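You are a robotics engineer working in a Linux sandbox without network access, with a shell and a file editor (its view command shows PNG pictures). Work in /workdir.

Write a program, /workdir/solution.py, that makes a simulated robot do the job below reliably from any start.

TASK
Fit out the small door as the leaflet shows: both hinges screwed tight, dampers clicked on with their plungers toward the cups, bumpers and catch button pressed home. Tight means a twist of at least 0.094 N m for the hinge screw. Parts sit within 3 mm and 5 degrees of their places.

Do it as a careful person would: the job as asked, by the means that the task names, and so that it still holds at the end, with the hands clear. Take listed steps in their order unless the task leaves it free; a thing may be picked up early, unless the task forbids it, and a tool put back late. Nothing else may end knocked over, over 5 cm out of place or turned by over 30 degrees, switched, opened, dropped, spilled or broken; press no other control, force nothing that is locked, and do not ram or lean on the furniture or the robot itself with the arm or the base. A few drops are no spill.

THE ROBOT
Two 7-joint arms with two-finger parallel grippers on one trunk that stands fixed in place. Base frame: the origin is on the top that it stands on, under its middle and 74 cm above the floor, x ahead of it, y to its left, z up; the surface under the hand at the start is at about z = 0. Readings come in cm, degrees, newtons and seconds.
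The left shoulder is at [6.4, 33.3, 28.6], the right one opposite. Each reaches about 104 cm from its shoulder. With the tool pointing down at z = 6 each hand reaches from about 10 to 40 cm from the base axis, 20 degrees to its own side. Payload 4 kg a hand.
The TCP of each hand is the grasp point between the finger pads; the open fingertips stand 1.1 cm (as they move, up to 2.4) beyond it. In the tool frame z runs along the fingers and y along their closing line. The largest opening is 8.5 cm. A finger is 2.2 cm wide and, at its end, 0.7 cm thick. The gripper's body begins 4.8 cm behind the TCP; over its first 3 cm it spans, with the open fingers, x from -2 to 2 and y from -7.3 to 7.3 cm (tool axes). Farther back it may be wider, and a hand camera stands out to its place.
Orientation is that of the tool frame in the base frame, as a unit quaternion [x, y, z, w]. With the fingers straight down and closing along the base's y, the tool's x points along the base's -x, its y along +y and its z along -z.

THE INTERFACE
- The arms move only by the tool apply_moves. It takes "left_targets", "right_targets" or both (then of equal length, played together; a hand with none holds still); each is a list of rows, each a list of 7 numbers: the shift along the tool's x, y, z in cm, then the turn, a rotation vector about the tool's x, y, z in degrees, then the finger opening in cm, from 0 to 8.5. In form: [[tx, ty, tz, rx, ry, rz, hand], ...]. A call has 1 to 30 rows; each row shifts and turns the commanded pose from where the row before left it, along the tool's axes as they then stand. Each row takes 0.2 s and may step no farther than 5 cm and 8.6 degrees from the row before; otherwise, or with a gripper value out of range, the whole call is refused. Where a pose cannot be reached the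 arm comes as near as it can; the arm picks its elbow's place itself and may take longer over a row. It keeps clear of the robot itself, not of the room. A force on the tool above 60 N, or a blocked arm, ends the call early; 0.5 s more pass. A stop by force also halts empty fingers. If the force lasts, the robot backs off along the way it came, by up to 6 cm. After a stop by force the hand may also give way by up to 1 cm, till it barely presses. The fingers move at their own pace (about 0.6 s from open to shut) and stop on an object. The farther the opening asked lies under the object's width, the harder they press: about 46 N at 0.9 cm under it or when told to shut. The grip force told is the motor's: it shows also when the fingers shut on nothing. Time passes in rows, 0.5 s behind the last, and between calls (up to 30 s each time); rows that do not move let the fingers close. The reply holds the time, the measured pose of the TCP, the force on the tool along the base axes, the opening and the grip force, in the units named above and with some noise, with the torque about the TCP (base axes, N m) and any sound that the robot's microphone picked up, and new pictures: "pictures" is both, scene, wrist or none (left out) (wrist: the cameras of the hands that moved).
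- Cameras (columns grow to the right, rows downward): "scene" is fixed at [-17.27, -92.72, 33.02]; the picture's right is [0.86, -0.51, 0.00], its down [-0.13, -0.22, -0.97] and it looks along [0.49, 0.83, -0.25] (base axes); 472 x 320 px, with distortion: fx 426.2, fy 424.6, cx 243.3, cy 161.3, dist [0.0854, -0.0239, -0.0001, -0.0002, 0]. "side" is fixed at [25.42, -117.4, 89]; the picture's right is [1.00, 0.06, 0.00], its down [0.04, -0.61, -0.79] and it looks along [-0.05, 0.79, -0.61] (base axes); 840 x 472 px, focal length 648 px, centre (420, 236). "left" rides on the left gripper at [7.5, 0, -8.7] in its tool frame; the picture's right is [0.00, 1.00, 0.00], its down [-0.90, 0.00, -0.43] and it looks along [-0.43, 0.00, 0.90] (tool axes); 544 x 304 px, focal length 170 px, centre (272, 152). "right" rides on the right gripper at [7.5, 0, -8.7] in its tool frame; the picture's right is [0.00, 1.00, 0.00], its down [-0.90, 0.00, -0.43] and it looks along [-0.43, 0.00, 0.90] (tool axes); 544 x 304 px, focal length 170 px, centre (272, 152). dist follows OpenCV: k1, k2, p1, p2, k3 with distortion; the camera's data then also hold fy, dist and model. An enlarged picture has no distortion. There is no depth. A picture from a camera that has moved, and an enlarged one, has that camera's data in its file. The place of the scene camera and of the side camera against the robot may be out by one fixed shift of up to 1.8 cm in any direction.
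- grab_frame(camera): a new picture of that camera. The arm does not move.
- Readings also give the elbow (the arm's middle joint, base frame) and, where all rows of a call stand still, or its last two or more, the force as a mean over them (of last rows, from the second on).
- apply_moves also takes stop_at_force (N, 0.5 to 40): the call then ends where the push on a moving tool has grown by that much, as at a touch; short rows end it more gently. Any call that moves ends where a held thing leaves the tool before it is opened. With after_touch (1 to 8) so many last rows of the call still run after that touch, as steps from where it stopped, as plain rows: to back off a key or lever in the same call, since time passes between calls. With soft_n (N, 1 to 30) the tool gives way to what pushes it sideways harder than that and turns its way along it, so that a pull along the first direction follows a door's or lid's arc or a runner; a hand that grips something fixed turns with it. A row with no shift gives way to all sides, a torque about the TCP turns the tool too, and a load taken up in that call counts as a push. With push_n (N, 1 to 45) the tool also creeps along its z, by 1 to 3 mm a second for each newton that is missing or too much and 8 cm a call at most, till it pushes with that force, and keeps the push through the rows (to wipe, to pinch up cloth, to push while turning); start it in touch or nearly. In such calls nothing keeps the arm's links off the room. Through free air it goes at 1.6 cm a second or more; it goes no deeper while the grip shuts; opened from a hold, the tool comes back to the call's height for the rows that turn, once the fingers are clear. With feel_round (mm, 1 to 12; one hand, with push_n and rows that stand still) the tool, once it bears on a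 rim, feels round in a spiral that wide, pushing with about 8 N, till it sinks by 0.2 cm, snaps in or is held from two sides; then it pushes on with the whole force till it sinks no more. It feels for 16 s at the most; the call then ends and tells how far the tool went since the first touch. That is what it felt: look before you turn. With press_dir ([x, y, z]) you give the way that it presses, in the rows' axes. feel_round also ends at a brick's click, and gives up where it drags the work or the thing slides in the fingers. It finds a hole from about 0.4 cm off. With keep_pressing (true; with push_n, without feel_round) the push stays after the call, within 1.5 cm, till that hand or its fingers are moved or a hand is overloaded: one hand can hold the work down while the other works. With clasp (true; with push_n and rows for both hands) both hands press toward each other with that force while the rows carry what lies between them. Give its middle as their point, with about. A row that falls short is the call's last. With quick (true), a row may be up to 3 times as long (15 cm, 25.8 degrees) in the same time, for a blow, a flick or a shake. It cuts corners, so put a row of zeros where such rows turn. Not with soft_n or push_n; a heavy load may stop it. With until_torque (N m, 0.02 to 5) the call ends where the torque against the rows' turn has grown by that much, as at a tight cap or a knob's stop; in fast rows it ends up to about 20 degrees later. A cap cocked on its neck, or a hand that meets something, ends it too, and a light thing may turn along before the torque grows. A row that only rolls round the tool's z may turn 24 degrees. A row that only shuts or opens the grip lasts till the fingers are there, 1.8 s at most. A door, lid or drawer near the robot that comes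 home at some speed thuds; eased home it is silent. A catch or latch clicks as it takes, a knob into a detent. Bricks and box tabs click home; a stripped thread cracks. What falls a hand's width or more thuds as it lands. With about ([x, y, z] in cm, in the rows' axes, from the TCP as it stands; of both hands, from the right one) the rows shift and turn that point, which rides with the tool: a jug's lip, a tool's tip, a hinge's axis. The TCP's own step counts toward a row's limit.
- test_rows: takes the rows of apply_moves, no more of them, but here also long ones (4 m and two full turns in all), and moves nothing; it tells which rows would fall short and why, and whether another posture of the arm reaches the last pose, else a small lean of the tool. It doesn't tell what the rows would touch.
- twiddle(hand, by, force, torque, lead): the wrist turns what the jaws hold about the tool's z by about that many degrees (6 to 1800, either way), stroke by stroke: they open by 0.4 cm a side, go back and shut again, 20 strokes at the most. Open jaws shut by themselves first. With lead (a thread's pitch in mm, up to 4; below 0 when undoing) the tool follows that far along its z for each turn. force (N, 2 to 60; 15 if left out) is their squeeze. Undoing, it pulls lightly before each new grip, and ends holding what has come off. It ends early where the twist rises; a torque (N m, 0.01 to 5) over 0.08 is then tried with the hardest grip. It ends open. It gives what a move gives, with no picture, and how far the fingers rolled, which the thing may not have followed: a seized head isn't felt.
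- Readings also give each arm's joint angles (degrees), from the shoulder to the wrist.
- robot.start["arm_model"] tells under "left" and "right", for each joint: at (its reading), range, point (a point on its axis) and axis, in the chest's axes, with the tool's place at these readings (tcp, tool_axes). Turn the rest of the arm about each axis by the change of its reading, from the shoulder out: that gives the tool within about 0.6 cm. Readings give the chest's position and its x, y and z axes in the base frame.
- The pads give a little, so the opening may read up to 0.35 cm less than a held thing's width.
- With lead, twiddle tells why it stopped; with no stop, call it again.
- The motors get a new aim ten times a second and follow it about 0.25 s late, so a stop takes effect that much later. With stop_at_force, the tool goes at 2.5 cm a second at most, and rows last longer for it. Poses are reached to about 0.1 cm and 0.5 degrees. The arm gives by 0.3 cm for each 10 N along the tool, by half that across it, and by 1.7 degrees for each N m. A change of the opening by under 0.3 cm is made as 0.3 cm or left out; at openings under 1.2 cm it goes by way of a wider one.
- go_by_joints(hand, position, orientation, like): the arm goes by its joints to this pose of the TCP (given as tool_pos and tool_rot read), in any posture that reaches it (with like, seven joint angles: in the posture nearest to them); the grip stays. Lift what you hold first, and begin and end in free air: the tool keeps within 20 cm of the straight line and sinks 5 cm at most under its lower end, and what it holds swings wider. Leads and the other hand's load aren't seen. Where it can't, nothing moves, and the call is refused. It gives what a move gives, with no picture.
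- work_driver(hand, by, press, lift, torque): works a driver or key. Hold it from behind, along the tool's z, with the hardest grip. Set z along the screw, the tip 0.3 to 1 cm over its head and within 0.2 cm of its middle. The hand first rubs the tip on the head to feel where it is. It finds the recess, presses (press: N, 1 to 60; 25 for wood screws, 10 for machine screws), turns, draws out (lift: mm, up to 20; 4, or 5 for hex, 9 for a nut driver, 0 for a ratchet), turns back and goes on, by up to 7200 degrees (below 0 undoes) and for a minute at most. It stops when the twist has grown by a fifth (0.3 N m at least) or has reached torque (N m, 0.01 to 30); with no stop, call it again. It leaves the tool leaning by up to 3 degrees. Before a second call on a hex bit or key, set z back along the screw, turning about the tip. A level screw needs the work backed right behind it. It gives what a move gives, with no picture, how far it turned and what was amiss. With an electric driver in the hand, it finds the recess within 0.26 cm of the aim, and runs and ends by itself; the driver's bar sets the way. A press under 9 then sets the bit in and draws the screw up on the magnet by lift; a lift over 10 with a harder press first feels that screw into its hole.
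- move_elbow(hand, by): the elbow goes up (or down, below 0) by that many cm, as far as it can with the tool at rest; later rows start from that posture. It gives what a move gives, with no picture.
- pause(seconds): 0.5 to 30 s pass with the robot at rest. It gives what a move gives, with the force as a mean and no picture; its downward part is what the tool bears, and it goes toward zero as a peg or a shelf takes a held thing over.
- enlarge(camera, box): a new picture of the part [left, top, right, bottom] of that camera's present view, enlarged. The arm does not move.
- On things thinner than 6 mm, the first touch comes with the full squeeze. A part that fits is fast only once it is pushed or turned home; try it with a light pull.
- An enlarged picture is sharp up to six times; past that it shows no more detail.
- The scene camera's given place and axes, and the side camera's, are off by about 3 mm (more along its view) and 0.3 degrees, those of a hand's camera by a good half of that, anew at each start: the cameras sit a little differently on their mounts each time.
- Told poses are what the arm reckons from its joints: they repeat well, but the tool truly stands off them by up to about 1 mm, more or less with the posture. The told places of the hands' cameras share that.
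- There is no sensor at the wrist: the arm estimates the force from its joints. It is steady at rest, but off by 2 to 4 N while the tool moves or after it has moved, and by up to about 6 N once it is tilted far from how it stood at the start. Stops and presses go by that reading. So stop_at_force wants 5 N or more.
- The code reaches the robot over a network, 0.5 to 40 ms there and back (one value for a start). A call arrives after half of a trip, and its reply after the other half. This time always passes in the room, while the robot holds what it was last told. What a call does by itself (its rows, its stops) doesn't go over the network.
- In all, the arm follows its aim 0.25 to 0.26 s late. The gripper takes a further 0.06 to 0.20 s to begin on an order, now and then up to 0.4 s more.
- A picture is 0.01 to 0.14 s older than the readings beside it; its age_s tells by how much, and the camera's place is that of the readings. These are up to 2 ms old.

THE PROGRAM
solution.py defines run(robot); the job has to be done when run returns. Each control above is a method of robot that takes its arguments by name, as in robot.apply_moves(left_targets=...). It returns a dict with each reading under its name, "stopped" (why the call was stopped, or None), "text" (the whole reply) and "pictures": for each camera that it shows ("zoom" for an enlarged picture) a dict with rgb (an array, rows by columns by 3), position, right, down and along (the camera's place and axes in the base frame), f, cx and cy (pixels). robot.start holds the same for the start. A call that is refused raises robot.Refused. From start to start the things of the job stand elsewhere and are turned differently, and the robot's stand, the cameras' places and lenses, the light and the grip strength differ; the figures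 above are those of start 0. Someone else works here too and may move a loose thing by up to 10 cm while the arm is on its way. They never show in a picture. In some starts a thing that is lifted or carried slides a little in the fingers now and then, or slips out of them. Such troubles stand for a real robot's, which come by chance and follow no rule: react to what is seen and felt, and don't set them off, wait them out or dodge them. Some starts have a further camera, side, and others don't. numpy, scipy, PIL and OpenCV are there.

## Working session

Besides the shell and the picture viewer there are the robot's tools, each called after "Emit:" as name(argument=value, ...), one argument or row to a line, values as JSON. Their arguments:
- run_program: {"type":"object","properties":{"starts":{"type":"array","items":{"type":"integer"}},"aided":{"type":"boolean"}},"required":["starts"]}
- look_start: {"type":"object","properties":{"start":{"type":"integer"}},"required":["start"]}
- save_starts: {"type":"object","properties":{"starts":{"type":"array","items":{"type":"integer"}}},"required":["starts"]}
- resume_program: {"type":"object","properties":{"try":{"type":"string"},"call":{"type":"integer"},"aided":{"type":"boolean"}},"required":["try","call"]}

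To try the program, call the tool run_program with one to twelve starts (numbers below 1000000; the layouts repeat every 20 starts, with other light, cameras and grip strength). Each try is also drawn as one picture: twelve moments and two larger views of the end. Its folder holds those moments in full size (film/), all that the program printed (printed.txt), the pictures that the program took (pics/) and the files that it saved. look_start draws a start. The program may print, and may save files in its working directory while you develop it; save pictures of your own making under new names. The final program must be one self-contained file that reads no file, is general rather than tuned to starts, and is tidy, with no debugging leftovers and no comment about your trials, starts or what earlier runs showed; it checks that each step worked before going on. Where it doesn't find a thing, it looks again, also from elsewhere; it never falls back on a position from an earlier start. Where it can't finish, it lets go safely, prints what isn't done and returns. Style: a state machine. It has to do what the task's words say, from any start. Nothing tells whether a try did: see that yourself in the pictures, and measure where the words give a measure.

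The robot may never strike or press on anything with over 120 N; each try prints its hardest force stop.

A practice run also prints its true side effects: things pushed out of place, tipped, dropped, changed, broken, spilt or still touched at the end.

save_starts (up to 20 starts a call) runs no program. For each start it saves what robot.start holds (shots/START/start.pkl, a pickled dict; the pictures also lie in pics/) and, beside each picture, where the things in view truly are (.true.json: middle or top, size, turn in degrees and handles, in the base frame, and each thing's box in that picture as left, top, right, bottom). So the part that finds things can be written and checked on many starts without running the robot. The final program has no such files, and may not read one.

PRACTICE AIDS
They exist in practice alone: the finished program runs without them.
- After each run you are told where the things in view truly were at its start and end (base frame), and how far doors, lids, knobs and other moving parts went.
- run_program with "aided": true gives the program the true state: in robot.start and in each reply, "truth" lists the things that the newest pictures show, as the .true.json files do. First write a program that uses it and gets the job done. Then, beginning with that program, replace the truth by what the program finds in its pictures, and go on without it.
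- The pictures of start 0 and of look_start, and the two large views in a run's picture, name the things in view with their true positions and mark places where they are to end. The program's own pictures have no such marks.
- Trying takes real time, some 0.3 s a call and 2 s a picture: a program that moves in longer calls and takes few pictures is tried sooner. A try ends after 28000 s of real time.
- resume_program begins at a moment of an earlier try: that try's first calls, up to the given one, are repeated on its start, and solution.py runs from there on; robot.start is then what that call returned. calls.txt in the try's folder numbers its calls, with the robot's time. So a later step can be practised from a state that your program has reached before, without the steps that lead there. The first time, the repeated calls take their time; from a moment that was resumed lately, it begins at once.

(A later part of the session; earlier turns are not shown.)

View /workdir/view/a.png

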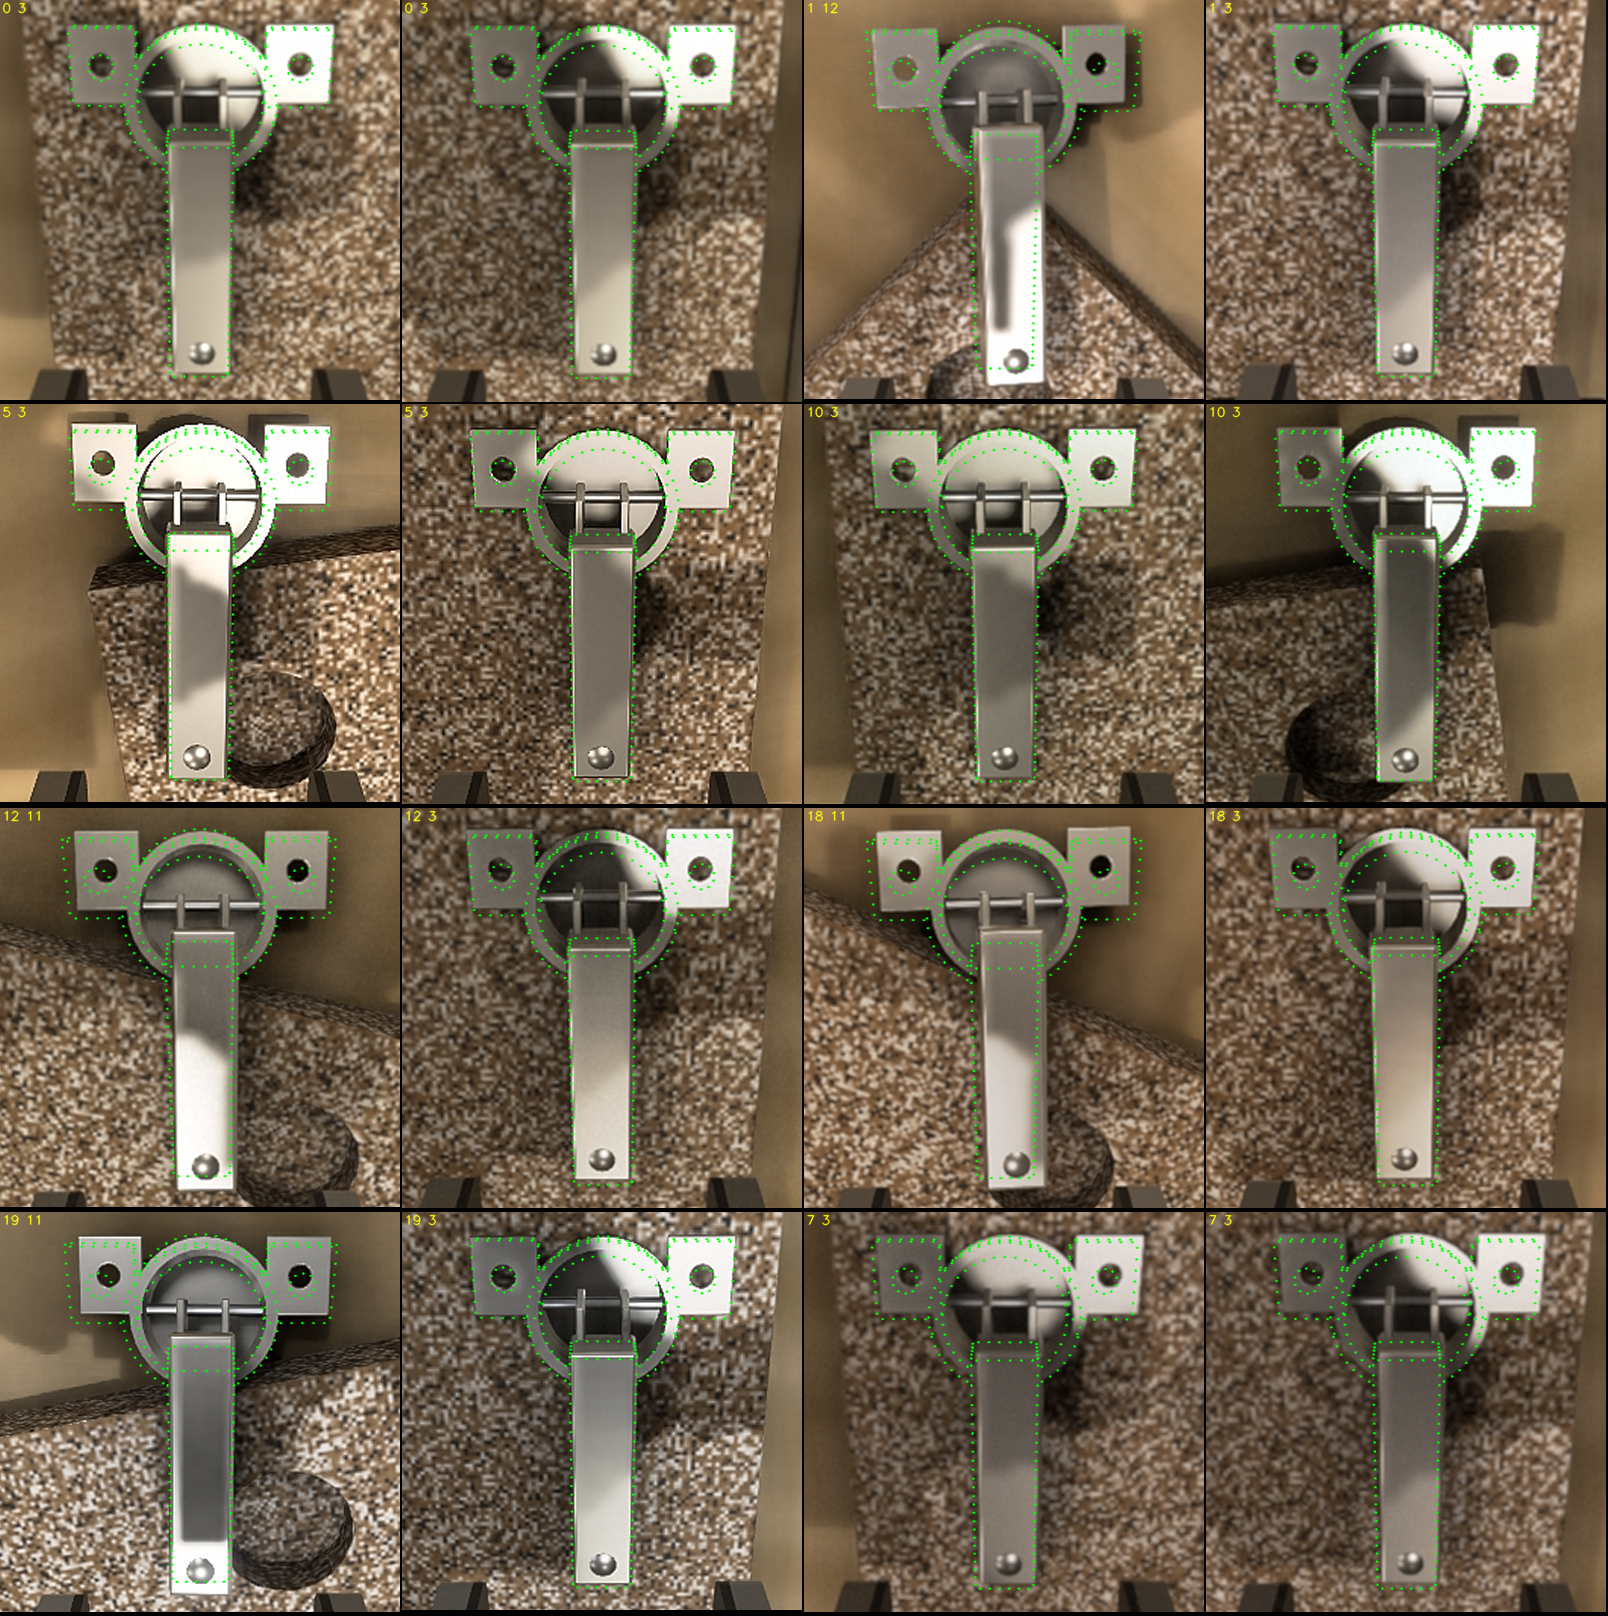

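```bash
cd /workdir; ls; wc -l src/* tools/*; cat src/a_core.py src/b_arm.py
```

```text
pics
runs
shots
solution.py
src
start0
tools
view
  130 src/a_core.py
  165 src/b_arm.py
  161 src/c_shapes.py
  149 src/d_eye.py
   89 src/e_door.py
  101 src/f_fit.py
   50 tools/ba.py
   58 tools/base.py
   71 tools/dbg.py
   34 tools/e1.py
   37 tools/e10.py
   48 tools/e2.py
   21 tools/e3.py
   20 tools/e4.py
   39 tools/e5.py
   23 tools/e6.py
   21 tools/e7.py
   46 tools/e8.py
   32 tools/e9.py
   11 tools/grid.py
   48 tools/lv.py
   28 tools/meas.py
   18 tools/truth.py
 1400 total
"""Fits out the small door: hinges, screws, dampers, bumpers and catch button.

Lengths are in cm, angles in degrees and forces in N, all in the base frame unless said otherwise.
"""
from functools import cached_property, lru_cache

import cv2
import numpy as np
from scipy import ndimage
from scipy.optimize import least_squares
from scipy.spatial import ConvexHull
from scipy.spatial.transform import Rotation

# ----------------------------------------------------------------------------- geometry

UP = np.array([0.0, 0.0, 1.0])
DOWN = np.diag([-1.0, 1.0, -1.0])      # fingers straight down, closing along y


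def unit(v):
    v = np.asarray(v, float)
    return v / np.maximum(np.linalg.norm(v, axis=-1, keepdims=True), 1e-9)


def turn(axis, degrees):
    """The matrix of a turn about a unit axis."""
    x, y, z = axis
    k = np.array([[0.0, -z, y], [z, 0.0, -x], [-y, x, 0.0]])
    a = np.radians(degrees)
    return np.eye(3) + np.sin(a) * k + (1.0 - np.cos(a)) * (k @ k)


def rot_x(degrees):
    return turn((1.0, 0.0, 0.0), degrees)


def rot_y(degrees):
    return turn((0.0, 1.0, 0.0), degrees)


def rot_z(degrees):
    return turn((0.0, 0.0, 1.0), degrees)


def from_vector(v):
    return turn(unit(v), np.linalg.norm(v))


def to_vector(rot):
    return np.degrees(cv2.Rodrigues(np.ascontiguousarray(rot))[0].ravel())


def swing(a, b):
    """The rotation vector of the shortest turn that takes direction a to b."""
    c = np.cross(a, b)
    return unit(c) * np.degrees(np.arctan2(np.linalg.norm(c), np.dot(a, b)))


def wrap(degrees):
    return (degrees + 180.0) % 360.0 - 180.0


def heading(v):
    return float(np.degrees(np.arctan2(v[1], v[0])))


def level(degrees):
    """The level unit vector with this heading."""
    return rot_z(degrees)[:, 0]


def aim(yaw, pitch=0.0):
    """A tool orientation: the camera looks toward yaw, the fingers lean that way by pitch."""
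    return rot_z(yaw) @ rot_y(-pitch) @ DOWN


class Pose:
    """A place and an orientation."""

    def __init__(self, pos, rot=np.eye(3)):
        self.pos, self.rot = np.array(pos, float), np.array(rot, float)

    def __matmul__(self, other):
        return Pose(self.at(other.pos), self.rot @ other.rot)

    def inverse(self):
        return Pose(-self.rot.T @ self.pos, self.rot.T)

    def at(self, local):
        return np.asarray(local, float) @ self.rot.T + self.pos

    def local(self, points):
        return (np.asarray(points, float) - self.pos) @ self.rot

    def shifted(self, shift):
        return Pose(self.pos + shift, self.rot)

    def raised(self, height):
        return self.shifted(height * UP)

    def backed(self, distance):
        return self.shifted(-distance * self.rot[:, 2])

    def nudged(self, shift=(0.0, 0.0, 0.0), turned=(0.0, 0.0, 0.0)):
        """Shifted, and turned about its own origin, in the base's axes."""
        return Pose(self.pos + shift, from_vector(turned) @ self.rot)

    @property
    def yaw(self):
        return heading(self.rot[:, 0])


def between(a, b, extra_turns=0, stride=4.0, twist=7.5):
    """Tool poses from a (left out) to b: place, lean and yaw each change evenly."""
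    def lean_and_yaw(rot):
        lean = swing(-UP, rot[:, 2])
        return lean, heading(-(from_vector(-lean) @ rot)[:, 0])

    (lean_a, yaw_a), (lean_b, yaw_b) = lean_and_yaw(a.rot), lean_and_yaw(b.rot)
    yaw = wrap(yaw_b - yaw_a) + 360.0 * extra_turns
    angle = np.hypot(yaw, np.linalg.norm(lean_b - lean_a)) + 0.3 * np.linalg.norm(lean_b - lean_a)
    angle += abs(yaw) * 0.1 * min(1.0, np.linalg.norm(lean_b - lean_a) / 30.0)
    count = int(np.ceil(max(np.linalg.norm(b.pos - a.pos) / stride, angle / twist, 1e-6)))
    return [Pose(a.pos + s * (b.pos - a.pos),
                 from_vector(lean_a + s * (lean_b - lean_a)) @ aim(yaw_a + s * yaw))
            for s in np.arange(1, count + 1) / count]


class Failed(Exception):
    """A step did not work."""


# ----------------------------------------------------------------------------- arms

class Kinematics:
    """The joints of one arm, to foresee what it can reach and which way its wrist must roll."""

    def __init__(self, model, chest):
        self.rest = np.array(model["at"])
        self.low, self.high = np.array(model["range"]).T
        self.points = chest.at(model["point"])
        self.axes = np.array([unit(chest.rot @ a) for a in model["axis"]])
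        axes = Rotation.from_matrix(np.array(model["tool_axes"]).T).as_matrix()
        self.tool = chest @ Pose(model["tcp"], axes)
        self.shoulder = np.r_[self.points[0, :2], self.points[1, 2]]
        self.wrist_length = np.linalg.norm(self.points[5] - self.tool.pos)
        self.sense = -np.sign(self.axes[0, 2])

    def forward(self, joints):
        """The tool's pose and the Jacobian (cm and degrees, per degree)."""
        rot, shift = np.eye(3), np.zeros(3)
        points, axes = np.empty((7, 3)), np.empty((7, 3))
        for i in range(7):
            points[i], axes[i] = rot @ self.points[i] + shift, rot @ self.axes[i]
            rot = rot @ turn(self.axes[i], joints[i] - self.rest[i])
            shift = points[i] - rot @ self.points[i]
        tool = Pose(shift, rot) @ self.tool
        return tool, np.vstack([np.radians(np.cross(axes, tool.pos - points)).T, axes.T])

    def follow(self, joints, poses, rounds=3):
        """The joints after tracking poses with the elbow up, and the least room to a limit."""
        joints, room = np.array(joints, float), np.inf
        for pose in poses:
            for _ in range(rounds):
                tool, jac = self.forward(joints)
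                error = np.r_[pose.pos - tool.pos, to_vector(pose.rot @ tool.rot.T)]
                inverse = jac.T @ np.linalg.inv(jac @ jac.T + 1e-3 * np.eye(6))
                pull = -0.1 * np.clip(joints - np.clip(joints, self.low + 35, self.high - 35), -60, 60)
                pull[3] = 0.0
                pull[2] -= 0.06 * joints[2]
                step = inverse @ error + pull - inverse @ (jac @ pull)
                joints += step * min(1.0, 25.0 / np.abs(step).max())
            miss = np.linalg.norm(error[:3])
            room = min(room, np.min(joints - self.low), np.min(self.high - joints), 50.0 - 100.0 * miss)
        return joints, room

    def solve(self, pose):
        """An elbow-up posture for a pose, and its least room to a joint's limit."""
        wrist = pose.pos - self.wrist_length * pose.rot[:, 2] - self.shoulder
        seed = np.array([-self.sense * heading(wrist), 20.0, 0.0, 100.0, 0.0, 60.0, 0.0])
        start = self.forward(seed)[0]
        joints, _ = self.follow(seed, between(start, pose, stride=10.0, twist=25.0), rounds=2)
        joints[6] = wrap(joints[6])
        return self.follow(self.follow(joints, [pose], rounds=8)[0], [pose], rounds=2)

    def spans(self, pose, margin=0.0):
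        """Whether the wrist is neither too near the shoulder nor too far from it."""
        wrist = pose.pos - self.wrist_length * pose.rot[:, 2] - self.shoulder
        return 25.5 + margin < np.linalg.norm(wrist) < 71.0 - margin and np.linalg.norm(wrist[:2]) > 17.0


class Arm:
    """One arm with its newest readings and the pose that it was last told to take."""

    def __init__(self, robot, name):
        self.robot, self.name = robot, name
        start = robot.start
        chest = Pose(start["chest position"], np.array(start["chest axes"]).T)
        self.kin = Kinematics(start["arm_model"][name], chest)
        self.reply = start
        self.opening = 8.5
        self.goal, self.free_moves = self.pose, 5

    def reading(self, key):
        return np.array(self.reply[f"{self.name}_{key}"], float)

    @property
    def pose(self):
        return Pose(self.reading("tool_pos"), Rotation.from_quat(self.reading("tool_rot")).as_matrix())

    @property
    def gap(self):
        return float(self.reading("finger_gap"))

    @property
    def force(self):
        return self.reading("ft_force")

    @property
    def joints(self):
        return self.reading("joint angles")

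    def heard(self, word):
        return word in self.reply["text"].lower()

    def take(self, reply):
        """Takes the reply of a call that left the commanded pose unknown."""
        self.reply = reply
        self.goal, self.free_moves = self.pose, 0
        return reply

    def off(self, pose):
        """How far the tool is from a pose, as distance and angle."""
        step = self.pose.inverse() @ pose
        return np.linalg.norm(step.pos), np.linalg.norm(to_vector(step.rot))

    def rows(self, poses):
        rows, last = [], self.goal
        for pose in poses:
            step = last.inverse() @ pose
            rows.append([*map(float, step.pos), *map(float, to_vector(step.rot)), self.opening])
            last = pose
        return rows

    def play(self, poses, **options):
        """Moves through poses; tells whether the last one was reached unhindered."""
        for first in range(0, len(poses), 30):
            part = poses[first:first + 30]
            self.reply = self.robot.apply_moves(**{f"{self.name}_targets": self.rows(part)}, **options)
            distance, angle = self.off(part[-1])
            if self.reply["stopped"] or "push_n" in options or distance > 0.8 or angle > 3.0:
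                self.take(self.reply)
                return False
            self.goal = part[-1]
        return True

    def line(self, pose, stride=4.0, **options):
        return self.play(between(self.goal, pose, 0, stride), **options)

    def fly(self, poses, **options):
        """A move in free air. The joints stick a little, so only the mean error is taken out."""
        if not self.play(poses, **options):
            return False
        self.free_moves += 1
        error = self.goal.inverse() @ self.pose
        share = 1.0 / min(self.free_moves + 1, 8)
        self.goal = self.goal @ Pose(share * error.pos, from_vector(share * to_vector(error.rot)))
        return True

    def hold_still(self, count=1, **options):
        return self.play([self.goal] * count, **options)

    def rest(self, seconds=0.5):
        self.reply = self.robot.pause(seconds=seconds)

    def grip(self, opening):
        self.opening = float(opening)
        self.hold_still()
        return self.gap

    def route(self, goals, stride=4.5, twist=8.0):
        """Poses through the goals, with the wrist rolling the way that its limit allows."""
        poses, last, joints = [], self.goal, self.joints
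        for goal in goals:
            options = []
            for extra in (0, -1, 1):
                leg = between(last, goal, extra, stride, twist)
                if len(leg) * twist < 520:
                    end, _ = self.kin.follow(joints, between(last, goal, extra, 12.0, 24.0))
                    options.append((max(abs(end[6]), 160.0) + 0.01 * len(leg) * twist, extra, leg, end))
                    if abs(end[6]) < 160.0:
                        break
            _, _, leg, joints = min(options, key=lambda option: option[:2])
            poses, last = poses + leg, goal
        return poses
```

```bash
cd /workdir; cat src/c_shapes.py src/d_eye.py
```

```text
# ----------------------------------------------------------------------------- shapes

def corners(xs, ys, zs):
    return np.array([[x, y, z] for x in xs for y in ys for z in zs], float)


def ring(x, y, z, radius, count):
    """Points round a level circle, and its directions there."""
    angles = np.arange(count) * 2.0 * np.pi / count
    cos, sin, zero = np.cos(angles), np.sin(angles), np.zeros(count)
    return np.column_stack([x + radius * cos, y + radius * sin, z + zero]), np.column_stack([-sin, cos, zero])


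def stretch(a, b, step):
    """Points along a straight edge, and its direction there."""
    count = max(1, round(np.linalg.norm(b - a) / step))
    return a + np.outer((np.arange(count) + 0.5) / count, b - a), np.tile(unit(b - a), (count, 1))


class Solid:
    """A shape made of boxes (xs, ys, zs) and round pieces (x, y, z, radius, higher z, radius),
    with circles (x, y, z, radius) marked on it. Its edges are sampled a step apart."""

    def __init__(self, boxes=(), rounds=(), circles=(), step=0.15):
        self.rounds, self.step = rounds, step
        self.blocks = [corners(*box) for box in boxes]
        edges = [stretch(block[i], block[i | bit], step)
                 for block in self.blocks for i in range(8) for bit in (1, 2, 4) if not i & bit]
        circles = set(circles)
        for x, y, z0, r0, z1, r1 in rounds:
            self.blocks.append(np.vstack([ring(x, y, z0, r0, 16)[0], ring(x, y, z1, r1, 16)[0]]))
            circles |= {(x, y, z0, r0), (x, y, z1, r1)}
        edges += [ring(*circle, max(10, int(6.3 * circle[3] / step))) for circle in sorted(circles)]
        self.points, self.tangents = (np.vstack(column) for column in zip(*edges))
        faces = [np.unique(ConvexHull(block).equations.round(6), axis=0) for block in self.blocks]
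        self.first_faces = np.cumsum([0] + [len(f) for f in faces[:-1]])
        self.normals, self.offsets = np.vstack(faces)[:, :3], -np.vstack(faces)[:, 3] - 0.005
        self.corners = np.vstack(self.blocks)

    def entry(self, eye, points):
        """The share of the way from an eye to each point at which the shape is met; inf if never."""
        toward = (points - eye) @ self.normals.T + 1e-12
        share = (self.offsets - self.normals @ eye) / toward
        enter = np.maximum.reduceat(np.where(toward < 0, share, -np.inf), self.first_faces, axis=1)
        leave = np.minimum.reduceat(np.where(toward > 0, share, np.inf), self.first_faces, axis=1)
        return np.where((enter < leave) & (leave > 0), enter, np.inf).min(1)

    def edges(self, eye):
        """The edge points that an eye sees, their directions, the direction across each
        edge, and whether that leads out of the outline (1), into it (-1) or neither (0)."""
        edges = [(self.points, self.tangents)]
        for x, y, z0, r0, z1, r1 in self.rounds:
            away, slope = eye[:2] - (x, y), (r1 - r0) / (z1 - z0)
            cosine = (r0 + slope * (eye[2] - z0)) / max(np.linalg.norm(away), 1e-6)
            for sign in (-1.0, 1.0) if abs(cosine) < 1.0 else ():
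                out = level(heading(away) + sign * np.degrees(np.arccos(cosine)))
                edges.append(stretch(r0 * out + (x, y, z0), r1 * out + (x, y, z1), 0.7 * self.step))
        points, tangents = (np.vstack(column) for column in zip(*edges))
        across = np.cross(tangents, unit(points - eye))
        seen = (self.entry(eye, points) > 1.0 - 0.04 / np.linalg.norm(eye)) & (np.linalg.norm(across, axis=1) > 0.3)
        points, tangents, across = points[seen], tangents[seen], unit(across[seen])
        inner, outer = (np.isfinite(self.entry(eye, points + s * 0.4 * self.step * across)) for s in (-1, 1))
        return points, tangents, across, inner.astype(float) - outer


class Body:
    """A shape at a pose."""

    def __init__(self, solid, pose):
        self.solid, self.pose = solid, pose

    @property
    def blocks(self):
        return [self.pose.at(block) for block in self.solid.blocks]

    def hides(self, eye, points):
        return self.solid.entry(self.pose.local(eye), self.pose.local(points)) < 1.0


def span(half):
    return -half, half


def fingertip(gap):
    """How far the fingertips stand beyond the TCP at an opening."""
    return 2.4 - 5.715 + np.sqrt(5.715 ** 2 - (gap / 2.0 - 0.55) ** 2)


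PAD = 1.1                 # half the width of a finger's pad
PAD_THICKNESS = 0.75


@lru_cache(maxsize=None)
def fingers(gap):
    """The pads, the links behind them and the palm, in the tool frame."""
    tip, half = fingertip(gap), gap / 2.0
    boxes = []
    for x, inner, outer, low, high in ((PAD, 0.0, PAD_THICKNESS, 0.0, 3.8), (0.8, 0.7, 1.5, 0.55, 4.0),
                                       (2.0, 0.0, 3.2, 3.7, 5.4), (2.0, 0.0, 4.7 - 0.4 * half, 5.4, tip + 7.0)):
        boxes += [(span(x), (s * (half + inner), s * (half + outer)), (tip - high, tip - low)) for s in (-1, 1)]
    return Solid(boxes + [(span(2.0), span(max(6.4, half + 3.0)), (-8.5, -5.8))], step=5.0)


# The door: the origin is the middle of its top face, the cups lie toward -y.
DOOR_TOP = 1.9
HINGE_SEATS = np.array([[-8.5, -8.1, 0.0], [8.5, -8.1, 0.0]])       # between each hinge's screw holes
SCREW_HOLES = np.array([[-10.9, -8.1, 0.0], [-6.1, -8.1, 0.0], [6.1, -8.1, 0.0], [10.9, -8.1, 0.0]])
BUMPER_HOLES = np.array([[-12.5, 9.3, 0.0], [12.5, 9.3, 0.0]])
BUTTON_HOLE = np.array([0.0, 9.3, 0.0])
DOOR_HOLES = np.vstack([SCREW_HOLES, BUMPER_HOLES, BUTTON_HOLE])
HOLE_RADIUS = 0.24
DOOR = Solid([(span(15.0), span(11.3), (-DOOR_TOP, 0.0))], step=0.8)

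# The boards that the parts come on, and the block with the screwdrivers: the origin is on top.
BOARD_TOP = 2.2
SCREW_BOARD = Solid([(span(5.5), span(8.5), (-BOARD_TOP, 0.0))], step=0.5)
HINGE_BOARD = Solid([(span(11.0), span(8.5), (-BOARD_TOP, 0.0))], step=0.5)
BLOCK_TOP = 7.0
BLOCK = Solid([(span(3.5), span(9.5), (-BLOCK_TOP, 0.0))], step=0.5)

# The screwdrivers: the origin is on top of the handle; the electric one's bar lies along x.
DRIVER_TOP, DRIVER_LENGTH = 22.6, 22.0
DRIVER = Solid([(span(2.1), span(2.1), (-13.4, 0.0))], step=0.4)
HAND_DRIVER_TOP = 19.6
HAND_DRIVER = Solid(rounds=[(0.0, 0.0, -10.0, 1.2, 0.0, 1.5)], step=0.4)

# A hinge: the origin is on top of its flange, between the screw holes; x runs along its arm.
FLANGE = 0.25
FLANGE_HOLES = np.array([[0.0, -2.4, 0.0], [0.0, 2.4, 0.0]])
ARM_TOP = 1.53
HINGE = Solid([((1.45, 7.9), span(0.78), (0.2, ARM_TOP)),
               (span(0.93), (1.55, 3.13), (-FLANGE, 0.0)), (span(0.93), (-3.13, -1.55), (-FLANGE, 0.0))],
              [(0.95, 0.0, -FLANGE, 1.87, 0.0, 1.87), (0.95, 0.0, -1.38, 1.72, -FLANGE, 1.72)],
              [(0.95, 0.0, 0.0, 1.53), (0.0, -2.4, 0.0, 0.3), (0.0, 2.4, 0.0, 0.3)], step=0.25)

# A damper: the origin is on top of its body; x runs toward the plunger.
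DAMPER = Solid([(span(1.6), span(1.1), (-1.2, 0.0)), ((1.6, 2.8), span(0.7), (-0.95, -0.2)),
                (span(1.4), (0.8, 1.1), (-2.0, -1.2)), (span(1.4), (-1.1, -0.8), (-2.0, -1.2))], step=0.2)


class Peg:
    """A screw, bumper or button. Its origin is the middle of its head, and its stem runs along -z."""

    def __init__(self, name, radius, head, crown, stem, rests):
        self.name, self.radius, self.head, self.rests = name, radius, head, rests
        self.top, self.tip = head / 2 + crown[0], head / 2 + stem
        self.solid = Solid(rounds=[(0.0, 0.0, -self.tip, 0.25, -head / 2, 0.25),
                                   (0.0, 0.0, -head / 2, radius, head / 2, radius),
                                   (0.0, 0.0, head / 2, radius, self.top, crown[1])], step=0.1)

    def lying(self, place, tilt, yaw):
        """Its pose on a surface: tilted from upright, with the stem toward yaw."""
        rot = rot_z(yaw) @ rot_y(-tilt)
        return Pose(place - UP * (self.solid.corners @ rot[2]).min(), rot)


SCREW = Peg("screw", 0.45, 0.28, (0.2, 0.28), 1.3, (80.0, 180.0))
BUMPER = Peg("bumper", 0.6, 0.56, (0.14, 0.48), 0.9, (90.0, 67.0, 180.0))
BUTTON = Peg("catch button", 0.9, 0.5, (0.1, 0.8), 0.9, (52.0, 90.0, 180.0))


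# ----------------------------------------------------------------------------- the hand and its camera

CAMERA = Pose([7.5, 0.0, -8.7], np.array([[0.0, 1.0, 0.0], [-0.9027, 0.0, -0.4303], [-0.4303, 0.0, 0.9027]]).T)


class View:
    """A picture of a hand's camera."""

    def __init__(self, picture, mount, gap):
        self.rgb = np.float32(picture["rgb"])
        self.told = Pose(picture["position"], np.column_stack([picture[k] for k in ("right", "down", "along")]))
        self.camera = self.told @ mount
        self.tool = self.told @ CAMERA.inverse()
        self.f = picture["f"]
        self.centre = np.array([picture["cx"], picture["cy"]]) - 0.5
        self.gap = gap

    def pixels(self, points):
        local = self.camera.local(points)
        return self.centre + self.f * local[..., :2] / np.maximum(local[..., 2:], 1e-3)

    def rays(self, pixels):
        flat = (np.asarray(pixels, float) - self.centre) / self.f
        return np.concatenate([flat, np.ones(flat.shape[:-1] + (1,))], -1) @ self.camera.rot.T

    def on_plane(self, pixels, height):
        rays = self.rays(pixels)
        return self.camera.pos + rays * (height - self.camera.pos[2]) / rays[..., 2:]

    def scale(self, point):
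        """Pixels to a cm at a point."""
        return self.f / self.camera.local(point)[2]

    def cover(self, blocks, grow=0):
        """Where convex blocks appear in the picture."""
        mask = np.zeros(self.rgb.shape[:2], np.uint8)
        for block in blocks:
            hull = cv2.convexHull(np.clip(self.pixels(block) * 16, -3e5, 3e5).astype(np.int32))
            cv2.fillConvexPoly(mask, hull, 1, shift=4)
        return cv2.dilate(mask, disc(grow)) > 0 if grow else mask > 0

    @property
    def fingers(self):
        return Body(fingers(round(self.gap, 1)), self.tool)

    @cached_property
    def unhidden(self):
        """Where the hand's own fingers are not in the way."""
        return ~self.cover(self.fingers.blocks, int(0.012 * self.f))

    @cached_property
    def tones(self):
        """Logarithms of the brightness, of red against blue, and of green against both."""
        red, green, blue = cv2.split(np.log(cv2.GaussianBlur(self.rgb, (0, 0), 0.6) + 5.0))
        return cv2.merge([(red + green + blue) / 3.0, red - blue, green - (red + blue) / 2.0])


def disc(radius):
    size = 2 * int(round(radius)) + 1
    return cv2.getStructuringElement(cv2.MORPH_ELLIPSE, (size, size))


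class Plan:
    """A view laid onto a level plane: columns run along the base's x, rows along its y."""

    def __init__(self, view, height, centre, reach, step):
        self.view, self.height, self.step = view, height, step
        reach = np.broadcast_to(reach, 2)
        self.corner = np.asarray(centre, float)[:2] - reach
        columns, rows = (2 * reach / step).astype(int) + 1
        rot, offset = view.camera.rot, np.r_[self.corner, height] - view.camera.pos
        lens = np.array([[view.f, 0, view.centre[0]], [0, view.f, view.centre[1]], [0, 0, 1]])
        self.warp = lens @ np.column_stack([step * rot[0], step * rot[1], offset @ rot])
        self.size = (int(columns), int(rows))
        self.rgb = self.lay(view.rgb, cv2.BORDER_REPLICATE)
        depth = np.add.outer(self.warp[2, 1] * np.arange(rows), self.warp[2, 0] * np.arange(columns))
        self.seen = (self.lay(view.unhidden.astype(np.float32)) > 0.99) & (depth + self.warp[2, 2] > 0)

    def lay(self, image, border=cv2.BORDER_CONSTANT):
        flags = cv2.INTER_LINEAR | cv2.WARP_INVERSE_MAP
        return cv2.warpPerspective(image, self.warp, self.size, flags=flags, borderMode=border)

    def cover(self, blocks):
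        """Where convex blocks appear in the plan."""
        mask = np.zeros(self.size[::-1], np.uint8)
        for block in blocks:
            eye = self.view.camera.pos
            flat = eye[:2] + (block[:, :2] - eye[:2]) * (eye[2] - self.height) / np.maximum(eye[2] - block[:, 2:], 0.5)
            hull = cv2.convexHull(np.int32((flat - self.corner) / self.step * 16))
            cv2.fillConvexPoly(mask, hull, 1, shift=4)
        return mask > 0

    def point(self, column, row):
        return np.r_[self.corner + self.step * np.array([column, row]), self.height]


def piece_together(tiles, axis):
    """Joins pictures along an axis, with their exposures evened out."""
    for k in range(1, len(tiles)):
        ours, theirs = np.take(tiles[k], 1, axis), np.take(tiles[k - 1], -2, axis)
        tiles[k] = tiles[k] * np.float32(np.median((theirs + 1.0) / (ours + 1.0)))
    return np.concatenate(tiles, axis)


class Eye:
    """A hand's camera, with the error of its mount once that is known."""

    SIZE = np.array([544.0, 304.0])

    def __init__(self, arm):
        self.arm = arm
        self.focal = arm.robot.start["pictures"][arm.name]["f"]
        self.mount = Pose(np.zeros(3))

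    @staticmethod
    def station(point, distance, rot, above=15.0):
        """The tool pose that sees a point from a distance, so many degrees above the picture's middle."""
        ray = rot @ CAMERA.rot @ rot_x(above)[:, 2]
        return Pose(np.asarray(point) - distance * ray - rot @ CAMERA.pos, rot)

    def look(self, points, margin=0.0, density=0.0):
        """A view enlarged to hold some points and a margin; it is pieced together where it takes
        several pictures to give so many pixels to a cm."""
        local = (self.arm.pose @ CAMERA @ self.mount).local(np.atleast_2d(points))
        depth = np.maximum(local[:, 2:], 1.0)
        pixels = self.SIZE / 2 + self.focal * local[:, :2] / depth
        low = np.clip((pixels - self.focal * margin / depth).min(0), 0, self.SIZE - 2)
        high = np.clip((pixels + self.focal * margin / depth).max(0), low + 1, self.SIZE)
        zoom = np.clip(max(np.min(self.SIZE / (high - low)), density * np.median(depth) / self.focal), 1.01, 6.0)
        tiles = np.clip(np.ceil((high - low) * zoom / self.SIZE - 0.1), 1, np.floor(zoom)).astype(int)
        tile = self.SIZE / zoom
        low = np.clip((low + high - tiles * tile) / 2, 0, self.SIZE - tiles * tile)
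        first, rows = None, []
        for row in range(tiles[1]):
            rows.append([])
            for column in range(tiles[0]):
                corner = low + tile * (column, row)
                box = [float(v) for v in (*corner, *np.minimum(corner + tile, self.SIZE))]
                picture = self.arm.robot.enlarge(camera=self.arm.name, box=box)["pictures"]["zoom"]
                first = first or picture
                scale = first["f"] / picture["f"]
                shift = [first[k] - scale * picture[k] for k in ("cx", "cy")] - self.SIZE * (column, row)
                warp = np.column_stack([scale * np.eye(2), shift])
                rows[-1].append(cv2.warpAffine(np.float32(picture["rgb"]), warp, (544, 304),
                                               borderMode=cv2.BORDER_REPLICATE))
        return View({**first, "rgb": piece_together([piece_together(row, 1) for row in rows], 0)},
                    self.mount, self.arm.gap)
```

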